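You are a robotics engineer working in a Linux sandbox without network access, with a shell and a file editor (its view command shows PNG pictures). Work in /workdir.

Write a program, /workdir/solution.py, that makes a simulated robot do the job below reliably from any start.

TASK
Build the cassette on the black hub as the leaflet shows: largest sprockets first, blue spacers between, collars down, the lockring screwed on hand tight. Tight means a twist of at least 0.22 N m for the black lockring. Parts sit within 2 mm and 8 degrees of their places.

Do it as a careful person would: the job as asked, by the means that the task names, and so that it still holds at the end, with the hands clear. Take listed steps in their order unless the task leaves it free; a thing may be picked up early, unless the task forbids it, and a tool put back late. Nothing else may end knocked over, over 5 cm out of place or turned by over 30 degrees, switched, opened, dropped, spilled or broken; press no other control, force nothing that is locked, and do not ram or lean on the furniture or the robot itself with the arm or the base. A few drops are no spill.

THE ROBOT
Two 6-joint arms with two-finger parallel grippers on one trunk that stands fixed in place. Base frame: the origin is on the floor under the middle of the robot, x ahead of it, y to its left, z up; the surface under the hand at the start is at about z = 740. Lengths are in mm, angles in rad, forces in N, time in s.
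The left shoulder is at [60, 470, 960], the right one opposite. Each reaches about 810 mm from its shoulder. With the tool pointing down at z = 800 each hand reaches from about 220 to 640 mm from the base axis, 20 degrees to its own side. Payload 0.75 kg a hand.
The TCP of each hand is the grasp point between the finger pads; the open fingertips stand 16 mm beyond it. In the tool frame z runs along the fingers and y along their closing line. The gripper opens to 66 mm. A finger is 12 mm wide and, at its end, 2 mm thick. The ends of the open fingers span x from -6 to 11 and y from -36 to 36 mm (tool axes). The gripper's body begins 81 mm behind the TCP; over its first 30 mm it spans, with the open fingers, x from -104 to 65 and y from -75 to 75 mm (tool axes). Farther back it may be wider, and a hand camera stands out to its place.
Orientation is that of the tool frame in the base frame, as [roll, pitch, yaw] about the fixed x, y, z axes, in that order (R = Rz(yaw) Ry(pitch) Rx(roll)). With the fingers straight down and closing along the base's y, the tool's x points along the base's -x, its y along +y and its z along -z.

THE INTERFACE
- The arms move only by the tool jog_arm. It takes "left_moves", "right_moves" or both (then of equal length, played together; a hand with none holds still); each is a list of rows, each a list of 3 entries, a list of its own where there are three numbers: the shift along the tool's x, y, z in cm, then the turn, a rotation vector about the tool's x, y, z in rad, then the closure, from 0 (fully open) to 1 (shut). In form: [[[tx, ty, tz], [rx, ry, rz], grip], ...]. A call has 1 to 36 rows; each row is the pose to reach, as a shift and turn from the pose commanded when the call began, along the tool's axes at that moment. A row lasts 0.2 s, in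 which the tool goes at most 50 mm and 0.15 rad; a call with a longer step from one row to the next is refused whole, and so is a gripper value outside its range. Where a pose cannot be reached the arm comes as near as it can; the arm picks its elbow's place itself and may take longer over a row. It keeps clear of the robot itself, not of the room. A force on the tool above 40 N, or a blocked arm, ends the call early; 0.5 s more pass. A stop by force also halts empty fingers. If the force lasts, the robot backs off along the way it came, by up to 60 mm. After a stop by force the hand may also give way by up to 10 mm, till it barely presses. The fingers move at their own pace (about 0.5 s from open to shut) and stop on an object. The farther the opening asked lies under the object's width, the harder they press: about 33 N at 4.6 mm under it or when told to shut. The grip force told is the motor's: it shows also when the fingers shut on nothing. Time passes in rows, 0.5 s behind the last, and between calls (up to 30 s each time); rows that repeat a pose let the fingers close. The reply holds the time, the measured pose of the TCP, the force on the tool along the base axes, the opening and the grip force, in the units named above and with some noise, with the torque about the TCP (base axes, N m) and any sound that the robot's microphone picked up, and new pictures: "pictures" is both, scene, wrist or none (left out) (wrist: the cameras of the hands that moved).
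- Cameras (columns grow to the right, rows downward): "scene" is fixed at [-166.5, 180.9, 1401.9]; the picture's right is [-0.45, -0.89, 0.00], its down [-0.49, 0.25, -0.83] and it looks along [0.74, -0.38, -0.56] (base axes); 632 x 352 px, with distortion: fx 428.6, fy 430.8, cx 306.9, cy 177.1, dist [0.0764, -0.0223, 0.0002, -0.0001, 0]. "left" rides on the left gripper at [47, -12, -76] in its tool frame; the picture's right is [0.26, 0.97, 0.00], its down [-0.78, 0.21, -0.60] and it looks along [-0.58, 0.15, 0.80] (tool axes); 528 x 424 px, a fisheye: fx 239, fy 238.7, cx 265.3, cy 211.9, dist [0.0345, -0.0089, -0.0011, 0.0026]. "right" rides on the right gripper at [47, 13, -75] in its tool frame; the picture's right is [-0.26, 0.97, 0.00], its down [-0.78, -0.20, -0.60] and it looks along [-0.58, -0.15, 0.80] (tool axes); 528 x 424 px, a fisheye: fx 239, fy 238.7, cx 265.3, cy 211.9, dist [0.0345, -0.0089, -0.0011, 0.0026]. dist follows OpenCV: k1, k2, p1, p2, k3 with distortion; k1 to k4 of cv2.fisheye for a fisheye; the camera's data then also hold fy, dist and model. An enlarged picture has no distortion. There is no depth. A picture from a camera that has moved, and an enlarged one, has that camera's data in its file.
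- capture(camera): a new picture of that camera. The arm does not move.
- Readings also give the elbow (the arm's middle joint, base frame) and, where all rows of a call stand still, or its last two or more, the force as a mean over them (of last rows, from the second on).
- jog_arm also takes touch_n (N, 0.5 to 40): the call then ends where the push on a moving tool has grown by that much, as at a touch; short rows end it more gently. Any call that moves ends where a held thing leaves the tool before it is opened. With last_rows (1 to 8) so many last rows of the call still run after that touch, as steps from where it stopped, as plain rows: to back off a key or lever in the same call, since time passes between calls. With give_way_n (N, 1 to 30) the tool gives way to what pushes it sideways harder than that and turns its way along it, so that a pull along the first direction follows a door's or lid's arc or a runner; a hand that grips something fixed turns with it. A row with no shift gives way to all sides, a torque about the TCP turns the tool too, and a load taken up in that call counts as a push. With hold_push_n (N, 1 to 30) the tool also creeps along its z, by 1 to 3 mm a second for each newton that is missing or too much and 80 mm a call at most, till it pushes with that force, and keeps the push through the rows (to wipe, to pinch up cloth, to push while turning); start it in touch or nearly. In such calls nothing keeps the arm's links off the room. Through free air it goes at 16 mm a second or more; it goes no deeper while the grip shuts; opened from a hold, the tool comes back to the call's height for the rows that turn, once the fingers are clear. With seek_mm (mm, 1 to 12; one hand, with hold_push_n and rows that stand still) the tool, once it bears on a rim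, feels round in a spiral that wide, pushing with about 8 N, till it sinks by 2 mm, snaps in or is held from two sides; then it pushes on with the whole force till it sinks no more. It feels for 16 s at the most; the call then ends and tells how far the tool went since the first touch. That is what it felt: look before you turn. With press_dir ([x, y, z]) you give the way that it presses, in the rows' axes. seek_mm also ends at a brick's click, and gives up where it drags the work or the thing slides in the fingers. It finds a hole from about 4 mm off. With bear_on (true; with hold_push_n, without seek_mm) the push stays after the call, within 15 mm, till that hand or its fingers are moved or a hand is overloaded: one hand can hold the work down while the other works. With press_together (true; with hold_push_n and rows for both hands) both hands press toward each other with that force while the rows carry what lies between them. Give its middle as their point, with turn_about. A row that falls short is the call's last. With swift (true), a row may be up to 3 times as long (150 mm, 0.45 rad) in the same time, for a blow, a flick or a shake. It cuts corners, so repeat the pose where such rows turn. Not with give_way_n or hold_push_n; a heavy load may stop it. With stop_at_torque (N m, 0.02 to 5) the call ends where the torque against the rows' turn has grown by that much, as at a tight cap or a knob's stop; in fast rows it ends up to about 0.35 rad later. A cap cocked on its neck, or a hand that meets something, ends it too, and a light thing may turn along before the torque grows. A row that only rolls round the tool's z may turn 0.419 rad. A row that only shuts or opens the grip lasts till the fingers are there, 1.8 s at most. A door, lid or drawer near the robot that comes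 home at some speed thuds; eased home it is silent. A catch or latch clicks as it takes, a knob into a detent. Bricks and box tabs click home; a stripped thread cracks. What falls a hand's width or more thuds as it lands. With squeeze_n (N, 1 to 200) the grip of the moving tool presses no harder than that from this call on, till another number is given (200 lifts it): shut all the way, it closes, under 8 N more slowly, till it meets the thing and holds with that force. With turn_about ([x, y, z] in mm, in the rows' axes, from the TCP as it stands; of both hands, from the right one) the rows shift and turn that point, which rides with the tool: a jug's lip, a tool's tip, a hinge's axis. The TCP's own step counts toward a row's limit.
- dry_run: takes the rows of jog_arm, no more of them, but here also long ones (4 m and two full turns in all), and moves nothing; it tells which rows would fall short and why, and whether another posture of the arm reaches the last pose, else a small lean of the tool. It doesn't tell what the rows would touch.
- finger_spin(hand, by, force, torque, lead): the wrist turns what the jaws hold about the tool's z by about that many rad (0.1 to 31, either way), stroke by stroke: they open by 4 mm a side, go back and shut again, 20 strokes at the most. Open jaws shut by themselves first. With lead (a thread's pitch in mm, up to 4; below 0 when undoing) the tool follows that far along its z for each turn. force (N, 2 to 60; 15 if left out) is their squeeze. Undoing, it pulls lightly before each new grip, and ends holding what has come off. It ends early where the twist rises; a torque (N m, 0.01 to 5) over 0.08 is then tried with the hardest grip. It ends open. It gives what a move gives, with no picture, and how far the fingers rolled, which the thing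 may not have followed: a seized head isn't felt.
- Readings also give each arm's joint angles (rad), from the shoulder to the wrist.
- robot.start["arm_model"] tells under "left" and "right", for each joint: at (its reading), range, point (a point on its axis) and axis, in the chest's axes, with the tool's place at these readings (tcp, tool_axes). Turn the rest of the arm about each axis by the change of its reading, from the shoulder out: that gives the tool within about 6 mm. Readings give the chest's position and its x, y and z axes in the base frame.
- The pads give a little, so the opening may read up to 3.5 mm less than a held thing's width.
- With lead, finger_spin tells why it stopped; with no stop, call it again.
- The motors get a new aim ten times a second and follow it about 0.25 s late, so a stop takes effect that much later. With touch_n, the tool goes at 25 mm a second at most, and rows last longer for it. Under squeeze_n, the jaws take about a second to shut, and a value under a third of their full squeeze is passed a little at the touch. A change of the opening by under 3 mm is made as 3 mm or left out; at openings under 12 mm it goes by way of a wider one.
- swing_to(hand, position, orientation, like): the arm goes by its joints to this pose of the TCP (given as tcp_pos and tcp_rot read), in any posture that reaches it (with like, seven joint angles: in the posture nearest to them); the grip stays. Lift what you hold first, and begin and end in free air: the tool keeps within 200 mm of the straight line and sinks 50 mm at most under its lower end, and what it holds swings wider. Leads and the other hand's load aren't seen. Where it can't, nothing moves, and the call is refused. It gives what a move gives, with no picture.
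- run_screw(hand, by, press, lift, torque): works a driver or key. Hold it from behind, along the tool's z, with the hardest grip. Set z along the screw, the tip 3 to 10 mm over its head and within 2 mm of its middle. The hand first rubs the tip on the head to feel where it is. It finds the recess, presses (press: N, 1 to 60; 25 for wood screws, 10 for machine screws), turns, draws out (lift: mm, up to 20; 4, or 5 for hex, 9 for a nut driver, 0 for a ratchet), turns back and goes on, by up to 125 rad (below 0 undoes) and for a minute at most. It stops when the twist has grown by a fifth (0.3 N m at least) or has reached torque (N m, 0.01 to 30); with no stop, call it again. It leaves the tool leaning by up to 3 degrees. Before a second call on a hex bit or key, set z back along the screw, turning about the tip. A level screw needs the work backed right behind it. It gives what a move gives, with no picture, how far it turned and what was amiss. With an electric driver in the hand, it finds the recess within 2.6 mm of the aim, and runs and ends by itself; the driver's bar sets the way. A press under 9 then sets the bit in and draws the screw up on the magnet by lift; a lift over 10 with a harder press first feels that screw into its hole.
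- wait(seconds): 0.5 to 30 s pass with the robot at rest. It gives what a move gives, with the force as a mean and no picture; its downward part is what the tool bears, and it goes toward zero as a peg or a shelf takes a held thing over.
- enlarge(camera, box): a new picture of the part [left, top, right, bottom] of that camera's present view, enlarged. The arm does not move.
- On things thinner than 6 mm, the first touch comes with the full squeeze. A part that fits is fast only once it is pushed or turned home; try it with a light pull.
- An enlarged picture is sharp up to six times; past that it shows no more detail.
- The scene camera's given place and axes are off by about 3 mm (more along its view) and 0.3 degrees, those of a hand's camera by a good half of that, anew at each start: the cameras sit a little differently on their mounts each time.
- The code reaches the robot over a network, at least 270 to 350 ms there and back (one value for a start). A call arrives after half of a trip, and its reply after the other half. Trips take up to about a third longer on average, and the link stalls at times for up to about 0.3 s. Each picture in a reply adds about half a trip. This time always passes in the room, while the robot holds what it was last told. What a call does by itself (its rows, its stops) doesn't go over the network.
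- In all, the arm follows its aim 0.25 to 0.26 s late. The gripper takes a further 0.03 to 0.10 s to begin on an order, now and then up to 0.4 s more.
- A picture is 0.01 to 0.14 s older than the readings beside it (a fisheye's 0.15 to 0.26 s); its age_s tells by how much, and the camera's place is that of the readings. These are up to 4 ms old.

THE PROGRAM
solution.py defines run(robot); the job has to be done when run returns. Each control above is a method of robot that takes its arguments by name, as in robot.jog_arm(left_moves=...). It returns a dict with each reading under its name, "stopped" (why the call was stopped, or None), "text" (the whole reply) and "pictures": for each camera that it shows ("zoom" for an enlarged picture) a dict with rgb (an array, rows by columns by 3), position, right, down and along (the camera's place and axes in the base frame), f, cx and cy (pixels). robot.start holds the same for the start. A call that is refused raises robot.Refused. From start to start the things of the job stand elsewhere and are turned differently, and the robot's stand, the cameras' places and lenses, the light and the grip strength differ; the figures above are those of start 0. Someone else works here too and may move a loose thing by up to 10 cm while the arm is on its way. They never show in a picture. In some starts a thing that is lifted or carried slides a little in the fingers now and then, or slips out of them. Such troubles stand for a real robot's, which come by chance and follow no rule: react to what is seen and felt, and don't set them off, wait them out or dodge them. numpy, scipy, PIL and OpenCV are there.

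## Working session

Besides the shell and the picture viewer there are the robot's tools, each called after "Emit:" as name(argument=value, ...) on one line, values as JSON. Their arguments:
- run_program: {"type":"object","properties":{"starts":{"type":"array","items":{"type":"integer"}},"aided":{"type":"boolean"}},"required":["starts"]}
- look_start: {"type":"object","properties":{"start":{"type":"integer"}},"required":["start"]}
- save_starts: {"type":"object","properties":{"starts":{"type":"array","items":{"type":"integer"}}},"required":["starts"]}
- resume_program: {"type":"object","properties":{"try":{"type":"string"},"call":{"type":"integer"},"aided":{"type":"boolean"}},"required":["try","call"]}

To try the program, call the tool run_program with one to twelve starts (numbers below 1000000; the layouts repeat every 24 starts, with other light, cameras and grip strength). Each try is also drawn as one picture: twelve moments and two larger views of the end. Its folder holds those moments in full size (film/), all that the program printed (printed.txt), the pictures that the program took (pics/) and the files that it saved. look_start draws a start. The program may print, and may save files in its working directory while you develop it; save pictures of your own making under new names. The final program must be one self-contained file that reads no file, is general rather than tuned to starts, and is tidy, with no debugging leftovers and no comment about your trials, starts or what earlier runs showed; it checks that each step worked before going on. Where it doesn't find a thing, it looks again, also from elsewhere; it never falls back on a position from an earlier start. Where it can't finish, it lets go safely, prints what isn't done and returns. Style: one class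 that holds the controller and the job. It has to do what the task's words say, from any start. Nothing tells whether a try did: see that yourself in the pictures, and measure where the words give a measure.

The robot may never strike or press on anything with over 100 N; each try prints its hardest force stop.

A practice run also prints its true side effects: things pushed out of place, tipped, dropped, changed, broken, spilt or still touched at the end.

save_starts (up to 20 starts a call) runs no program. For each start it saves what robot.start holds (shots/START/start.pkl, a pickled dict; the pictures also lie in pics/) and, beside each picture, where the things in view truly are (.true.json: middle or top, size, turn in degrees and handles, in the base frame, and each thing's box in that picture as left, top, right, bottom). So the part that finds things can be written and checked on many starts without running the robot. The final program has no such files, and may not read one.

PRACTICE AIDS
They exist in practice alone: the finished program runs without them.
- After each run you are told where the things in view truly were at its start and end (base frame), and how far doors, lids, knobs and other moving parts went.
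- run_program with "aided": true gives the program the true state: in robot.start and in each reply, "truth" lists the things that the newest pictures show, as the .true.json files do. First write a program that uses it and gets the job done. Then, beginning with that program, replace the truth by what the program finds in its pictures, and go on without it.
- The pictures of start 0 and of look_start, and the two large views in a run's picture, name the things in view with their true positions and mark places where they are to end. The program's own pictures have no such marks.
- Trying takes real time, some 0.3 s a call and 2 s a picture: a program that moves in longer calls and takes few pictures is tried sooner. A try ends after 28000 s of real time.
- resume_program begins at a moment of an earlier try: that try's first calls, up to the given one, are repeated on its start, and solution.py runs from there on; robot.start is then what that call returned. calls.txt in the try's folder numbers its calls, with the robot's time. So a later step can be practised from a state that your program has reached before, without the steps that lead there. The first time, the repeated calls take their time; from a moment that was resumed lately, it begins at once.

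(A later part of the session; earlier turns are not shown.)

View /workdir/v/m.png

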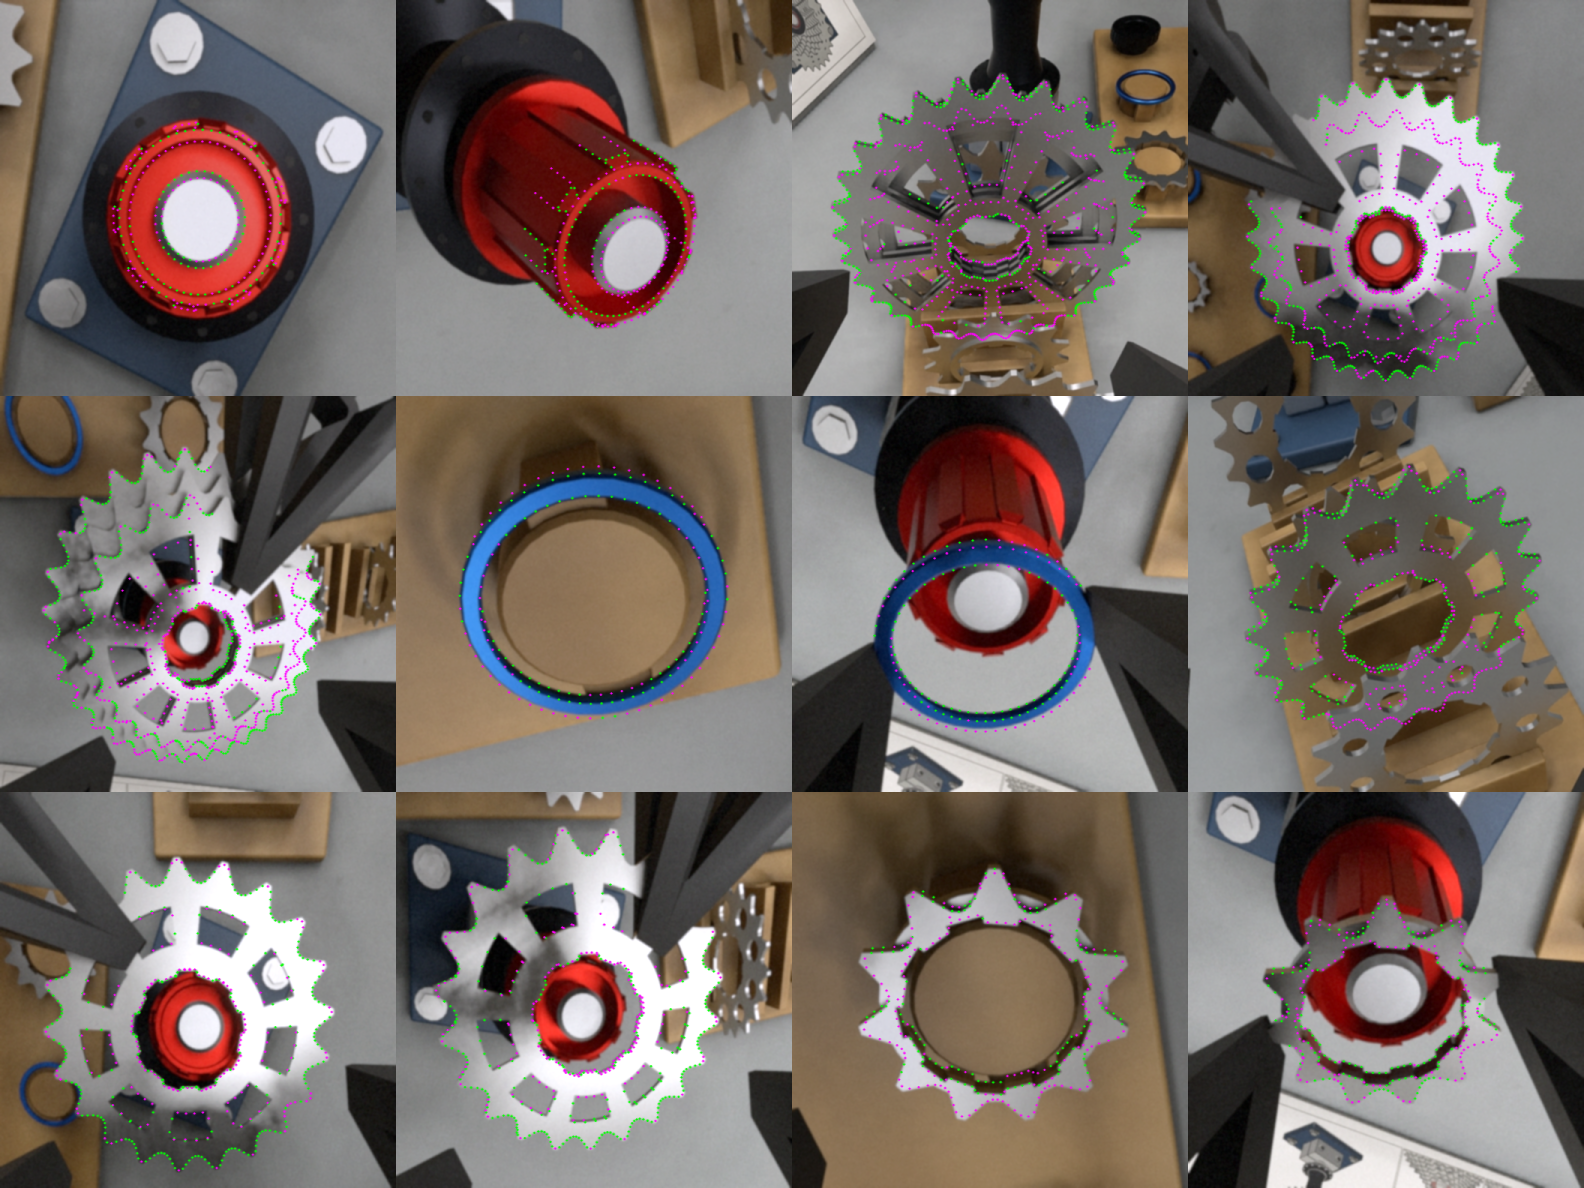

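```bash
cd /workdir && ls && wc -l src/*.py && cat src/a_head.py src/b_geom.py src/c_cam.py
```

```text
a.txt
b.txt
build.py
core.py
dev.txt
err0.py
err1.py
fit0.py
geo.py
hubs.py
lay.py
lib.py
lib0.py
m.py
mont.py
pics
pl.py
runs
shots
solution.py
src
start0
t1.py
t2.py
tab.py
unw.py
v
x1.py
x2.py
x3.py
   16 src/a_head.py
  172 src/b_geom.py
   95 src/c_cam.py
  114 src/d_bench.py
   64 src/e_parts.py
  116 src/e_shape.py
   87 src/f_fit.py
  238 src/m_job.py
   34 src/z_dev.py
  936 total
"""Builds the cassette on the black hub.

The hand cameras first survey the bench, which also calibrates both arms.  Each part is then found, gripped,
measured in the fingers, lined up with the splines of the freehub by sight, slid on and checked.  The lockring
is screwed on last.  Lengths are in mm and angles in rad; poses are 4 x 4 matrices.
"""
from types import SimpleNamespace as Record

import cv2
import numpy as np
from scipy.ndimage import map_coordinates
from scipy.spatial.transform import Rotation

DEG = np.pi / 180
UP = np.array([0.0, 0.0, 1.0])
TABLE_Z = 740.0


# ---------------------------------------------------------------- poses and least squares

def pose(R=None, p=(0, 0, 0)):
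    T = np.eye(4)
    if R is not None:
        T[:3, :3] = R
    T[:3, 3] = p
    return T


def shift(x, y, z):
    return pose(p=(x, y, z))


def turn(vector):
    return pose(cv2.Rodrigues(np.array(vector, float))[0])


def turn_z(angle):
    c, s = np.cos(angle), np.sin(angle)
    return np.array([[c, -s, 0, 0], [s, c, 0, 0], [0, 0, 1, 0], [0, 0, 0, 1]])


def turn_y(angle):
    c, s = np.cos(angle), np.sin(angle)
    return np.array([[c, 0, s, 0], [0, 1, 0, 0], [-s, 0, c, 0], [0, 0, 0, 1]])


def inverse(T):
    return pose(T[:3, :3].T, -T[:3, :3].T @ T[:3, 3])


def carry(T, points):
    return np.asarray(points, float) @ T[:3, :3].T + T[:3, 3]


def rotvec(T):
    return Rotation.from_matrix(T[:3, :3]).as_rotvec()


def nudged(T, x):
    """T shifted by x[:3] and turned by x[3:6] in its own axes."""
    return T @ pose(turn(x[3:6])[:3, :3], x[:3])


def blend(A, B, share):
    return pose(A[:3, :3] @ turn(share * rotvec(inverse(A) @ B))[:3, :3], A[:3, 3] + share * (B[:3, 3] - A[:3, 3]))


def unit(v):
    v = np.asarray(v, float)
    return v / np.maximum(np.linalg.norm(v, axis=-1, keepdims=True), 1e-9)


def level(angle):
    return np.stack([np.cos(angle), np.sin(angle), np.zeros_like(angle)], -1)


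def wrap(angle, period=2 * np.pi):
    return (angle + period / 2) % period - period / 2


def solve(residual, x, spread, scale, rounds=3):
    """Robust Gauss-Newton fit.  x has a prior of zero with the given spread; residuals over scale count less."""
    x = np.array(x, float)
    free = np.flatnonzero(spread)
    steps = np.eye(len(x))[free] * spread
    for _ in range(rounds):
        r = residual(x)
        J = np.array([residual(x + 1e-3 * step) - r for step in steps]).T * 1e3
        dx = np.zeros(len(free))
        for _ in range(3):
            weight = 1 / (scale ** 2 + (r + J @ dx) ** 2)
            H = J.T @ (J * weight[:, None]) + np.eye(len(free))
            dx = -np.linalg.solve(H, J.T @ (weight * r) + x[free] / spread[free])
        x += dx @ steps
    return x


# ---------------------------------------------------------------- arms

SIDE = {"left": -1, "right": 1}
UPPER_ARM = np.array([59.5, 0.0, 300.0])
FOREARM = 300.0
HAND = 199.7
JOINT_RANGE = np.array([[-3.05, 3.05], [-1.81, 1.22], [0.2, 3.1], [-3.05, 3.05], [-1.83, 2.19], [-3.05, 3.05]])
# Errors of an arm: joint zeros (6), bending under weight (2), base pose (6) and camera mount (6).
ERROR_MEAN = np.r_[np.zeros(6), 0.02 * DEG, 0.12 * DEG, np.zeros(12)]
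ERROR_SPREAD = np.r_[np.array([1, 1, 1, 2.5, 2.5, 2.5, 0.03, 0.08]) * DEG, [5] * 3, [0.3 * DEG] * 3,
                     [1.5] * 3, [0.2 * DEG] * 3]


def shoulder(hand):
    return np.array([60.0, -470.0 * SIDE[hand], 960.0])


def links(hand, q):
    """The poses of the elbow, the wrist and the tool."""
    s = SIDE[hand]
    elbow = pose(p=shoulder(hand)) @ turn_z(s * q[0]) @ turn_y(q[1]) @ pose(p=UPPER_ARM)
    wrist = elbow @ turn_y(q[2]) @ shift(0, 0, FOREARM)
    return elbow, wrist, wrist @ turn_z(s * q[3]) @ turn_y(q[4]) @ turn_z(s * q[5]) @ shift(0, 0, HAND)


def forward(hand, q):
    return links(hand, q)[2]


def joints_for(hand, T):
    """The joint angles, elbow up and wrist bent down, that put the tool at T; None if it is too far."""
    s = SIDE[hand]
    w = T[:3, 3] - HAND * T[:3, 2] - shoulder(hand)
    upper, offset = np.linalg.norm(UPPER_ARM), np.arctan2(UPPER_ARM[0], UPPER_ARM[2])
    cosine = (w @ w - upper ** 2 - FOREARM ** 2) / (2 * upper * FOREARM)
    if abs(cosine) > 1:
        return None
    bend, heading = np.arccos(cosine), np.arctan2(w[1], w[0])
    lean = np.arctan2(np.hypot(w[0], w[1]), w[2]) - np.arctan2(FOREARM * np.sin(bend), upper + FOREARM * cosine)
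    M = (turn_z(heading) @ turn_y(lean + bend)).T @ pose(T[:3, :3])
    return np.array([s * heading, lean - offset, bend + offset, s * np.arctan2(M[1, 2], M[0, 2]),
                     np.arccos(np.clip(M[2, 2], -1, 1)), s * np.arctan2(M[2, 1], -M[2, 0])])


def joint_margin(q):
    """How far the arm is from a joint's end, from full stretch and from a straight wrist."""
    if q is None:
        return -1.0
    return min((q - JOINT_RANGE[:, 0]).min(), (JOINT_RANGE[:, 1] - q).min(), q[4] - 0.1)


def weight_torques(hand, q):
    """The torque of the arm's own weight at the shoulder and the elbow (N m)."""
    elbow, wrist, tool = links(hand, q)
    out = level(SIDE[hand] * q[0]) / 1000
    e, w, h = ((p - shoulder(hand)) @ out for p in (elbow[:3, 3], wrist[:3, 3], carry(tool, (0, 0, -110))))
    return 9.81 * np.array([0.4 * e + 0.35 * (e + w) + 0.9 * h, 0.35 * (w - e) + 0.9 * (h - e)])


def joint_errors(hand, q, errors):
    return errors[:6] + np.r_[0, errors[6:8] * weight_torques(hand, q), 0, 0, 0]


def base_error(hand, errors):
    return nudged(pose(p=shoulder(hand)), errors[8:14]) @ pose(p=-shoulder(hand))


def true_tool(hand, q, errors):
    return base_error(hand, errors) @ forward(hand, q + joint_errors(hand, q, errors))


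def true_joints(hand, T, errors):
    """The readings at which the tool is truly at T."""
    q = joints_for(hand, inverse(base_error(hand, errors)) @ T)
    return None if q is None else q - joint_errors(hand, q, errors)


def true_camera(view, errors):
    return true_tool(view.hand, view.q, errors) @ nudged(view.mount, errors[14:20])


def read_joints(hand, reply):
    """The joint readings, refined by the finer reading of the tool's pose."""
    q = np.delete(reply[hand + "_joint angles"], 2)
    goal = pose(Rotation.from_euler("xyz", reply[hand + "_tcp_rot"]).as_matrix(), reply[hand + "_tcp_pos"])

    def residual(x):
        off = inverse(goal) @ forward(hand, q + x)
        return np.r_[off[:3, 3] / 0.15, rotvec(off) / 0.0007] / 10

    return q + solve(residual, np.zeros(6), np.full(6, 0.001), 0.1, rounds=1)


# ---------------------------------------------------------------- pictures

def picture_pose(picture):
    axes = np.array([picture["right"], picture["down"], picture["along"]], float).T
    return pose(Rotation.from_matrix(axes).as_matrix(), picture["position"])


def make_view(picture, hand, q, balance=None):
    """A hand camera's picture with its lens data, and its colours in units of the bench's grey."""
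    rgb = cv2.GaussianBlur(np.asarray(picture["rgb"], np.float32), (0, 0), 0.7 if "dist" in picture else 1.0)
    if balance is None:
        top = rgb.max(2)
        plain = (rgb.sum(2) > 150) & (top - rgb.min(2) < 0.3 * top) & (top < 245)
        balance = np.median(rgb[plain], 0) if plain.sum() > 500 else np.full(3, 128, np.float32)
    T = picture_pose(picture)
    return Record(hand=hand, q=q, mount=inverse(forward(hand, q)) @ T, T=T, rgb=rgb / balance, balance=balance,
                  focal=np.array([picture["f"], picture.get("fy", picture["f"])]),
                  centre=np.array([picture["cx"], picture["cy"]]), fisheye=picture.get("dist"))


def fisheye_radius(angle, k):
    a2 = angle ** 2
    return angle * (1 + a2 * (k[0] + a2 * (k[1] + a2 * (k[2] + a2 * k[3]))))


def project(view, points, T=None):
    T = view.T if T is None else T
    c = (np.asarray(points, float) - T[:3, 3]) @ T[:3, :3]
    if view.fisheye is None:
        scale = 1 / np.maximum(c[..., 2], 1e-3)
    else:
        r = np.maximum(np.hypot(c[..., 0], c[..., 1]), 1e-9)
        scale = fisheye_radius(np.minimum(np.arctan2(r, c[..., 2]), 1.5), view.fisheye) / r
    return c[..., :2] * scale[..., None] * view.focal + view.centre


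def sample(image, pixels, fill=0.0):
    where = [pixels[..., 1], pixels[..., 0]]
    if image.ndim == 2:
        return map_coordinates(image, where, order=1, cval=fill)
    return np.stack([map_coordinates(image[..., c], where, order=1, cval=fill) for c in range(image.shape[2])], -1)


def plane_image(view, T, half, step):
    """The picture as it would be painted on the x-y plane of T, for +-half mm about its origin."""
    ticks = np.arange(-round(half / step), round(half / step) + 1) * step
    x, y = np.meshgrid(ticks, ticks)
    pixels = project(view, carry(T, np.stack([x, y, np.zeros_like(x)], -1))).astype(np.float32)
    return cv2.remap(view.rgb, pixels[..., 0], pixels[..., 1], cv2.INTER_LINEAR)


def tint(rgb, colour):
    """About 1 where the colour is seen and about 0 on anything grey, whatever the brightness."""
    r, g, b = np.moveaxis(rgb, -1, 0)
    total = r + g + b + 0.12
    if colour == "wood":
        return np.minimum(r - b, 4 * (g - b)) / total / 0.25
    if colour == "blue":
        return (b - r) / total / 0.2
    return (r - 2 * g + b) / total / 0.5


def edge_normals(view, points, tangents):
    """Pixels of edge points, and the unit normals there: to the right of the tangent, seen from the camera."""
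    pixels = project(view, points)
    along = unit(project(view, points + 0.2 * tangents) - pixels)
    return pixels, np.stack([-along[:, 1], along[:, 0]], -1)


def peaks(strength, offsets, allowed, reach):
    """The best allowed peak in each row, near ones preferred: its offset and its strength."""
    inner = strength[:, 1:-1]
    is_peak = (inner >= strength[:, :-2]) & (inner >= strength[:, 2:]) & allowed[:, 1:-1]
    k = 1 + np.argmax(np.where(is_peak, inner * (1 - 0.4 * (offsets[1:-1] / reach) ** 2), 0), 1)
    rows = np.arange(len(k))
    before, at, after = strength[rows, k - 1], strength[rows, k], strength[rows, k + 1]
    fine = 0.5 * (before - after) / np.minimum(before - 2 * at + after, -1e-6)
    return offsets[k] + (offsets[1] - offsets[0]) * np.clip(fine, -1, 1), at * is_peak[rows, k - 1]


def colour_edges(view, points, tangents, colour, reach):
    """Where a coloured thing ends against the bright bench, within reach pixels of these outline points."""
    pixels, normals = edge_normals(view, points, tangents)
    offsets = np.arange(-reach - 4, reach + 4.01, 0.5)
    rgb = sample(view.rgb, pixels[:, None] + normals[:, None] * offsets[:, None])
    cue = tint(rgb, colour)
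    allowed = (cue[:, 2:-14] > 0.45) & (np.abs(cue[:, 14:-2]) < 0.4) & (rgb[:, 16:].mean(-1) > 0.3)
    offset, strength = peaks(cue[:, 6:-10] - cue[:, 10:-6], offsets[8:-8], allowed, reach)
    return Record(pixels=pixels + normals * offset[:, None], normals=normals, seen=strength > 0.25)


def edge_misses(view, points, edges, T=None):
    return ((project(view, points, T) - edges.pixels) * edges.normals).sum(1)[edges.seen]
```

```bash
cd /workdir && cat src/d_bench.py src/e_parts.py
```

```text
# ---------------------------------------------------------------- the boards and the hub's foot on the bench

SLABS = {"board": Record(length=236.6, width=144.2, height=4.5, colour="wood"),
         "holder": Record(length=210.7, width=100.5, height=3.6, colour="wood"),
         "foot": Record(length=118.3, width=88.0, height=3.5, colour="blue")}


def slab_pose(place):
    return shift(place[0], place[1], TABLE_Z) @ turn_z(place[2])


def slab_outline(slab, eye):
    """Points and tangents of a slab's outline as seen from eye, in the slab's own frame."""
    points, tangents = [], []
    for k in range(4):
        out, along = level(k * np.pi / 2), level((k + 1) * np.pi / 2)
        depth, span = (slab.length, slab.width) if k % 2 == 0 else (slab.width, slab.length)
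        t = np.linspace(-0.46, 0.46, 20)[:, None] * span
        points.append(out * depth / 2 + along * t + UP * slab.height * (eye @ out < depth / 2))
        tangents.append(np.tile(along, (len(t), 1)))
    return np.vstack(points), np.vstack(tangents)


def slab_edges(view, name, place, reach):
    T = slab_pose(place)
    points, tangents = slab_outline(SLABS[name], carry(inverse(T), view.T[:3, 3]))
    edges = colour_edges(view, carry(T, points), tangents @ T[:3, :3].T, SLABS[name].colour, reach)
    edges.points = points
    return edges


def rectangle_match(evidence, slab, step):
    """For each pixel of a map, the best score and heading of the slab lying there with a free rim around it."""
    ticks = np.arange(-round(0.7 * slab.length / step), round(0.7 * slab.length / step) + 1) * step
    x, y = np.meshgrid(ticks, ticks)
    best, heading = np.full(evidence.shape, -9, np.float32), np.zeros(evidence.shape)
    for angle in np.arange(-180, 0, 4) * DEG:
        u, v = x * np.cos(angle) + y * np.sin(angle), y * np.cos(angle) - x * np.sin(angle)
        outside = np.maximum(np.abs(u) - slab.length / 2, np.abs(v) - slab.width / 2)
        inner, rim = outside < -3, (outside > 3) & (outside < 18)
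        kernel = inner / inner.sum() - 0.5 * rim / rim.sum()
        score = cv2.filter2D(evidence, -1, kernel.astype(np.float32), borderType=cv2.BORDER_CONSTANT)
        heading[score > best] = angle
        best = np.maximum(best, score)
    return best, heading


def find_slabs(views):
    """Rough places (x, y, heading) of the slabs that these views show, by name."""
    half, step = 500, 4.0
    centre = shift(450, -100, TABLE_Z + 4)
    maps = [plane_image(view, centre, half, step) for view in views]
    grey = [(m.mean(-1) > 0.45) & (np.abs(tint(m, "wood")) < 0.3) for m in maps]
    evidence = {colour: np.clip(sum((tint(m, colour) > 0.45) * (m.mean(-1) > 0.08) - 0.7 * g
                                    for m, g in zip(maps, grey)), -0.7, 1).astype(np.float32)
                for colour in ("wood", "blue")}
    ticks = np.arange(len(maps[0])) * step - half
    x, y = np.meshgrid(ticks + centre[0, 3], ticks + centre[1, 3])
    found = {}
    for name, slab in SLABS.items():
        score, heading = rectangle_match(evidence[slab.colour], slab, step)
        for other in found.values():
            distance = np.hypot(x - other[0], y - other[1])
            score[(distance < 150) if slab.colour == "wood" else (distance > 400)] = -9
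        k = np.unravel_index(np.argmax(score), score.shape)
        if score[k] > 0.45:
            found[name] = np.array([x[k], y[k], heading[k]])
    return found


def align_view(view, places):
    """Turns a view whose direction is some degrees off till the slabs cover their colours."""
    grid = np.array([(u, v, 0) for u in np.linspace(-0.46, 0.46, 12) for v in np.linspace(-0.45, 0.45, 7)])
    grey = (view.rgb.mean(-1) > 0.45) & (np.abs(tint(view.rgb, "wood")) < 0.3)
    layers = [(cv2.GaussianBlur((tint(view.rgb, SLABS[name].colour) > 0.45) - grey.astype(np.float32), (0, 0), 2),
               carry(slab_pose(place), grid * (SLABS[name].length, SLABS[name].width, 0)))
              for name, place in places.items()]
    tries = [view.T @ turn(np.array([a, b, c]) * DEG)
             for a in np.arange(-9, 9.1, 1.5) for b in np.arange(-9, 9.1, 1.5) for c in np.arange(-6, 6.1, 2)]
    view.T = max(tries, key=lambda T: sum(sample(image, project(view, points, T)).sum() for image, points in layers))


def adjust_bench(views, places, errors, reaches):
    """Fits the arms' errors and the slabs' places to the outlines in all views; returns the outline points seen."""
    names, hands = list(places), sorted({view.hand for view in views})
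    size = len(ERROR_MEAN)
    start = np.array([places[name] for name in names])
    spread = np.r_[np.tile(ERROR_SPREAD, len(hands)), np.tile([60, 60, 0.3], len(names))]
    x = np.r_[np.concatenate([errors[hand] - ERROR_MEAN for hand in hands]), np.zeros(start.size)]

    def unpack(x):
        return ({hand: ERROR_MEAN + x[k * size:(k + 1) * size] for k, hand in enumerate(hands)},
                dict(zip(names, start + x[len(hands) * size:].reshape(-1, 3))))

    def residual(x):
        arm_errors, slab_places = unpack(x)
        misses = []
        for view, found in zip(views, measured):
            T = true_camera(view, arm_errors[view.hand])
            misses += [edge_misses(view, carry(slab_pose(slab_places[name]), edges.points), edges, T)
                       for name, edges in found.items()]
        return np.concatenate(misses)

    for reach in reaches:
        measured = [{name: slab_edges(view, name, places[name], reach) for name in names} for view in views]
        x = solve(residual, x, spread, 0.4 + reach / 5, rounds=1)
        for known, fitted in zip((errors, places), unpack(x)):
            known.update(fitted)
        for view in views:
            view.T = true_camera(view, errors[view.hand])
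    return [{name: int((np.abs(edge_misses(view, carry(slab_pose(places[name]), edges.points), edges)) < 1).sum())
             for name, edges in found.items()} for view, found in zip(views, measured)]


# ---------------------------------------------------------------- the parts, in the leaflet's order

def tip_radius(teeth):
    return 6.35 / np.sin(np.pi / teeth) + 1.4


def standing(name, teeth, height, slot, grip):
    """A sprocket in the holder; slot is the place of its middle along the holder, grip the fingertips' radius."""
    radius = tip_radius(teeth)
    return Record(name=name, kind="sprocket", teeth=teeth, radius=radius, height=height, grip=grip, hand="left",
                  slab="holder", home=shift(slot, 0, 9.0 + radius) @ turn_y(np.pi / 2))


def lying(name, kind, teeth, radius, height, peg, level):
    return Record(name=name, kind=kind, teeth=teeth, radius=radius, height=height, hand="right",
                  slab="board", home=shift(peg[0], peg[1], level))


def cassette_parts():
    """Each part's frame lies in its middle, with z toward the lockring."""
    return [standing("sprocket cluster", 30, 10.0, 41, 26),
            lying("first spacer", "spacer", 0, 20.75, 2.6, (-85, -42), 23.3),
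            standing("21-tooth sprocket", 21, 1.8, -40, 24),
            lying("second spacer", "spacer", 0, 20.75, 2.6, (0, 42), 23.3),
            standing("19-tooth sprocket", 19, 1.8, 80, 24),
            lying("third spacer", "spacer", 0, 20.75, 2.6, (85, -42), 23.3),
            standing("17-tooth sprocket", 17, 1.8, -80, 23),
            standing("15-tooth sprocket", 15, 4.2, 0, 23),
            lying("13-tooth sprocket", "sprocket", 13, tip_radius(13), 4.2, (-85, 42), 24.0),
            lying("11-tooth sprocket", "sprocket", 11, tip_radius(11), 4.2, (0, -42), 24.0),
            lying("lockring", "lockring", 0, 19.5, 14.0, (85, 42), 17.0)]


# ---------------------------------------------------------------- room to move

HAND_BALLS = np.array([[0, y, -85, 22] for y in (-58, -29, 0, 29, 58)]
                      + [[54, 0, -80, 25], [-60, 0, -122, 24], [-95, 0, -117, 30]]
                      + [[-3, 0, z, 38] for z in (-120, -160, -200)], float)


def arm_balls(hand, q, errors, opening):
    """Balls (x, y, z, radius) that cover the forearm, the gripper and the fingers."""
    T = true_tool(hand, q, errors)
    elbow, wrist = links(hand, q)[0][:3, 3], carry(T, (0, 0, -HAND))
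    fingers = [[x, side * (opening / 2 + y), z, r] for side in (-1, 1)
               for x, y, z, r in ((2, 1, 11, 6), (0, 6, -8, 13), (0, 14, -40, 26))]
    balls = np.vstack([HAND_BALLS, fingers])
    forearm = [[*(elbow + share * (wrist - elbow)), 38] for share in np.linspace(0, 0.85, 6)]
    return np.vstack([np.c_[carry(T, balls[:, :3]), balls[:, 3]], forearm])


def part_balls(part, T):
    rim = carry(T, (part.radius - 6) * level(np.linspace(0, 2 * np.pi, 20, endpoint=False)))
    return np.c_[rim, np.full(len(rim), max(6, part.height / 2 + 2))]


def clearance(balls, others):
    """The least gap between these balls and the others, the bench and the zone where the leaflet leans."""
    x, y, z, r = balls.T
    gaps = np.linalg.norm(balls[:, None, :3] - others[:, :3], axis=-1) - others[:, 3] - r[:, None]
    leaflet = np.maximum.reduce([0.9 * (600 - x) + 0.42 * (z - TABLE_Z), z - 1010, -300 - y]) - r
    return min(gaps.min(), (z - r).min() - TABLE_Z - 10, leaflet.min())
```

```bash
cd /workdir && cat src/e_shape.py src/f_fit.py
```

```text
# ---------------------------------------------------------------- outlines of the hub and the parts

G = dict(tooth=[1.4, 1.3, 0.0, -1.7, -3.0, -3.7, -3.9], bore=[16.3, 17.6, 9.8], rim=[14.0, 16.0], rib=[17.3, 2.65, 16.0, 1.4, 1.7],
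         cap=[7.5, 2.8, 8.8, 1.5], seat=[21.0, 37.0], w30=[22.5, 38.0, 5.5, 50.0, 44.0], w21=[24.5, 33.5, 7.0], h19=[25.7, 5.2], h17=[24.3, 3.4],
         spacer=[17.7, 20.75, 2.6], collar=[20.3, 2.4], plate=[1.8, 4.2], lock=[10.5, 19.5, 6.0, 15.0])


def edge_points(a, b, face, other, spacing):
    """Outline points spread along the straight edges from a to b."""
    rows = []
    for a, b, face, other in zip(*np.broadcast_arrays(a, b, face, other)):
        count = max(1, int(np.linalg.norm(b - a) / spacing))
        rows += [[a + (b - a) * (k + 0.5) / count, unit(b - a), face, other] for k in range(count)]
    return np.array(rows)


def wall(radii, angles, levels, spacing=2.0, hollow=False):
    """The edges of a wall on a closed polygon; levels lists (z, +1 or -1) for its top and bottom edges."""
    corners = np.asarray(radii, float)[..., None] * level(np.asarray(angles, float))
    return loop(corners, levels, spacing, hollow)


def loop(corners, levels, spacing, hollow):
    ends = np.roll(corners, -1, 0)
    out = np.cross(unit(ends - corners), -UP if hollow else UP)
    return np.vstack([edge_points(corners + z * UP, ends + z * UP, out, side * UP, spacing) for z, side in levels])


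def circle(radius, levels, hollow=False, count=60):
    return wall(radius / np.cos(np.pi / count), np.arange(count) * 2 * np.pi / count, levels, 99, hollow)


def repeated(outline, count):
    return np.vstack([outline @ turn_z(k * 2 * np.pi / count)[:3, :3].T for k in range(count)])


def teeth_outline(teeth, levels):
    shares = np.array([0.0, 0.07, 0.14, 0.23, 0.32, 0.41, 0.5])
    shares, heights = np.r_[-shares[:0:-1], shares[1:-1]], np.r_[G['tooth'][:0:-1], G['tooth'][1:-1]]
    angles = (np.arange(teeth)[:, None] + 0.5 + shares).ravel() * 2 * np.pi / teeth
    return wall(np.tile(heights, teeth) + 6.35 / np.sin(np.pi / teeth), angles, levels, 9)


def bore_outline(levels):
    inner, outer, half = G['bore']
    angles = np.array([-half, 0, half, half, 20, 40 - half])
    return wall(np.tile([outer] * 3 + [inner] * 3, 9), (np.arange(9)[:, None] * 40 + angles).ravel() * DEG, levels, 1.3, True)


def window_outline(inner, outer, spoke, levels):
    angles = np.linspace(spoke, 40 - spoke, 5) * DEG
    return repeated(wall([outer] * 5 + [inner] * 5, np.r_[angles, angles[::-1]], levels, 3.5, True), 9)


def hole_outline(centre, radius, levels):
    return repeated(loop(radius * level(np.arange(12) * np.pi / 6) + (centre, 0, 0), levels, 9, True), 9)


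def sprocket_outlines(teeth):
    """The nine-fold features of a sprocket, and its teeth."""
    plate, tall = G['plate']
    if teeth == 30:
        top, bottom = [(5.0, 1)], [(-5.0, -1)]
        inner, outer, spoke, wide, middle = G['w30']
        nine = [bore_outline(top + bottom), window_outline(inner, outer, spoke, top), window_outline(inner, wide, spoke, bottom)]
        return np.vstack(nine), np.vstack([teeth_outline(30, [(-5.0 + plate, 1), (-5.0, -1)]), teeth_outline(24, top)])
    if teeth <= 15:
        top = tall / 2
        return (np.vstack([bore_outline([(top, 1), (-top, -1)])]),
                teeth_outline(teeth, [(top, 1), (top - plate, -1)]))
    both = [(plate / 2, 1), (-plate / 2, -1)]
    holes = window_outline(*G['w21'], both) if teeth == 21 else hole_outline(*G['h%d' % teeth], both)
    return np.vstack([bore_outline(both), holes]), teeth_outline(teeth, both)


def spacer_outline():
    inner, outer, height = G['spacer']
    both = [(height / 2, 1), (-height / 2, -1)]
    return np.vstack([circle(inner, both, True), circle(outer, both)])


def lockring_outline():
    inner, outer, head, thread = G['lock']
    return np.vstack([circle(inner, [(7, 1)], True), circle(outer, [(7, 1), (7 - head, -1)])])


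def hub_outlines():
    """The round features of the freehub and its ribs; the origin is the middle of its top, a rib lies on x."""
    cap_top, cap_z, cap_rim, cap_low = G['cap']
    radius, half, start, narrow, drop = G['rib']
    rounds = [circle(G['rim'][0], [(0, 1)], True), circle(G['rim'][1], [(0, 1)]), circle(cap_top, [(cap_z, 1)], count=36),
              circle(cap_rim, [(cap_low, 1)], count=36)]
    out, side = np.array([1.0, 0, 0]), np.array([0, 1.0, 0])
    ribs = [edge_points([[radius, -half, -drop]], [[radius, half, -drop]], out, UP, 1.3)]
    for s in (-1, 1):
        ribs += [edge_points([[start, s * narrow, 0]], [[radius, s * half, -drop]], UP, s * side, 1.0),
                 edge_points([[radius, s * half, -drop]], [[radius, s * half, -12]], out, s * side, 2.5)]
    return np.vstack(rounds), repeated(np.vstack(ribs), 9)


def finger_corners(T, opening):
    """The corners of each finger."""
    return [carry(T, [[x, side * (opening / 2 + y), z] for x, y, z in (
        (-3, 0, 16), (7, 0, 16), (-3, 2, 16), (7, 2, 16), (-28, 4, -45), (28, 4, -45), (-28, 28, -42), (28, 28, -42))])
        for side in (-1, 1)]


def mask_fingers(view, fingers):
    free = np.ones(view.rgb.shape[:2], np.float32)
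    for corners in fingers:
        if carry(inverse(view.T), corners)[:, 2].min() > 5:
            cv2.fillConvexPoly(free, cv2.convexHull(np.round(project(view, corners)).astype(np.int32)), 0)
    view.free = cv2.erode(free, np.ones((11, 11)), borderValue=0)
    view.covers, view.maps = [], None


# ---------------------------------------------------------------- finding a known outline in a picture
# An outline is an array of edge points, each with its place, its tangent and the normals of its two faces.

def edge_maps(view):
    """For eight directions, how clearly an edge of that direction shows at each pixel of the halved picture."""
    small = cv2.resize(view.rgb, None, fx=0.5, fy=0.5, interpolation=cv2.INTER_AREA)
    gx, gy = (cv2.Sobel(np.sqrt(small + 0.05), -1, *order) for order in ((1, 0), (0, 1)))
    strength = [np.linalg.norm(np.cos(a) * gx + np.sin(a) * gy, axis=-1) for a in np.arange(8) * np.pi / 8]
    clear = [np.maximum(strength[k] - strength[(k + 4) % 8], 0) for k in range(8)]
    floor = 0.05 + 2 * np.median(strength[0])
    maps = [(c / (c + floor)).astype(np.float32) for c in clear]
    return np.array([cv2.GaussianBlur(m, (0, 0), 0.8) - cv2.GaussianBlur(m, (0, 0), 5) for m in maps])


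def in_sight(view, outline, T):
    """Those points of the outline at T that face the camera, lie in the picture and are not covered."""
    sight = unit(carry(inverse(T), view.T[:3, 3]) - outline[:, 0])
    outline = outline[np.einsum("nij,nj->ni", outline[:, 2:], sight).max(1) > 0.1]
    points = carry(T, outline[:, 0])
    free = sample(view.free, project(view, points)) > 0.99
    for cover in view.covers:
        eye, local = carry(inverse(cover.T), view.T[:3, 3]), carry(inverse(cover.T), points)
        for z in (-cover.height / 2, cover.height / 2):
            share = (z - eye[2]) / (local[:, 2] - eye[2])
            radius = np.linalg.norm((eye + share[:, None] * (local - eye))[:, :2], axis=1)
            free &= (share > 1) | (radius < cover.inner) | (radius > cover.outer)
    return outline[free]


def match(view, outline, poses, reach):
    """The best of these poses, each shifted across the line of sight by up to reach mm."""
    if view.maps is None:
        view.maps = edge_maps(view)
    distance = np.linalg.norm(poses[0][:3, 3] - view.T[:3, 3])
    span = int(reach * view.focal[0] / distance / 2) + 1
    padded = np.pad(view.maps, ((0, 0), (span, span + 1), (span, span + 1)))
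    windows = np.lib.stride_tricks.sliding_window_view(padded, (2 * span + 1,) * 2, (1, 2))
    best = (-np.inf, poses[0], (0, 0))
    for T in poses:
        seen = in_sight(view, outline, T)
        pixels, normals = edge_normals(view, carry(T, seen[:, 0]), seen[:, 1] @ T[:3, :3].T)
        column, row = (pixels / 2 + 0.25).astype(int).T
        direction = np.round(np.arctan2(normals[:, 1], normals[:, 0]) * 8 / np.pi).astype(int) % 8
        score = windows[direction, row, column].sum(0) / (len(seen) + 0.1 * len(outline))
        if score.max() > best[0]:
            best = (score.max(), T, np.array(np.unravel_index(score.argmax(), score.shape))[::-1] - span)
    _, T, offset = best
    across = view.T[:3, :2].T
    slope = project(view, T[:3, 3] + across) - project(view, T[:3, 3])
    return pose(p=np.linalg.solve(slope.T, 2.0 * np.array(offset)) @ across) @ T


def outline_edges(view, outline, T, reach):
    """The edges in the picture that lie within reach pixels of the outline at T."""
    seen = in_sight(view, outline, T)
    pixels, normals = edge_normals(view, carry(T, seen[:, 0]), seen[:, 1] @ T[:3, :3].T)
    offsets = np.arange(-reach - 1.5, reach + 1.51, 0.5)
    line, along = pixels[:, None] + normals[:, None] * offsets[:, None], normals[:, None, ::-1] * (1, -1)
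    left, right = sample(view.rgb, line - along), sample(view.rgb, line + along)
    rgb = (left + right) / 2
    strength = np.linalg.norm(rgb[:, 4:] - rgb[:, :-4], axis=-1)
    straight = np.linalg.norm(left - right, axis=-1)[:, 2:-2] < 0.6 * strength
    offset, peak = peaks(strength, offsets[2:-2], straight, reach)
    return Record(points=seen[:, 0], pixels=pixels + normals * offset[:, None], normals=normals, seen=peak > 0.035)


def refine(views, outline, T, spread, reaches=(4, 2.5, 1.5), prior=None):
    """Fits the outline's pose to the edges; returns it with the share of the outline that was confirmed."""
    prior = T if prior is None else prior
    x = np.r_[(inverse(prior) @ T)[:3, 3], rotvec(inverse(prior) @ T)]
    for reach in reaches:
        found = [outline_edges(view, outline, nudged(prior, x), reach) for view in views]

        def residual(x):
            return np.concatenate([edge_misses(view, carry(nudged(prior, x), edges.points), edges)
                                   for view, edges in zip(views, found)])

        x = solve(residual, x, np.array(spread, float), 0.3 + reach / 4, rounds=2)
    count = sum(len(edges.points) for edges in found)
    return nudged(prior, x), (np.abs(residual(x)) < 0.8).sum() / (count + 0.1 * len(outline) * len(views))


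def deeper(view, T, steps):
    """T moved along the line of sight by each of these distances."""
    return [pose(p=step * unit(T[:3, 3] - view.T[:3, 3])) @ T for step in steps]
```

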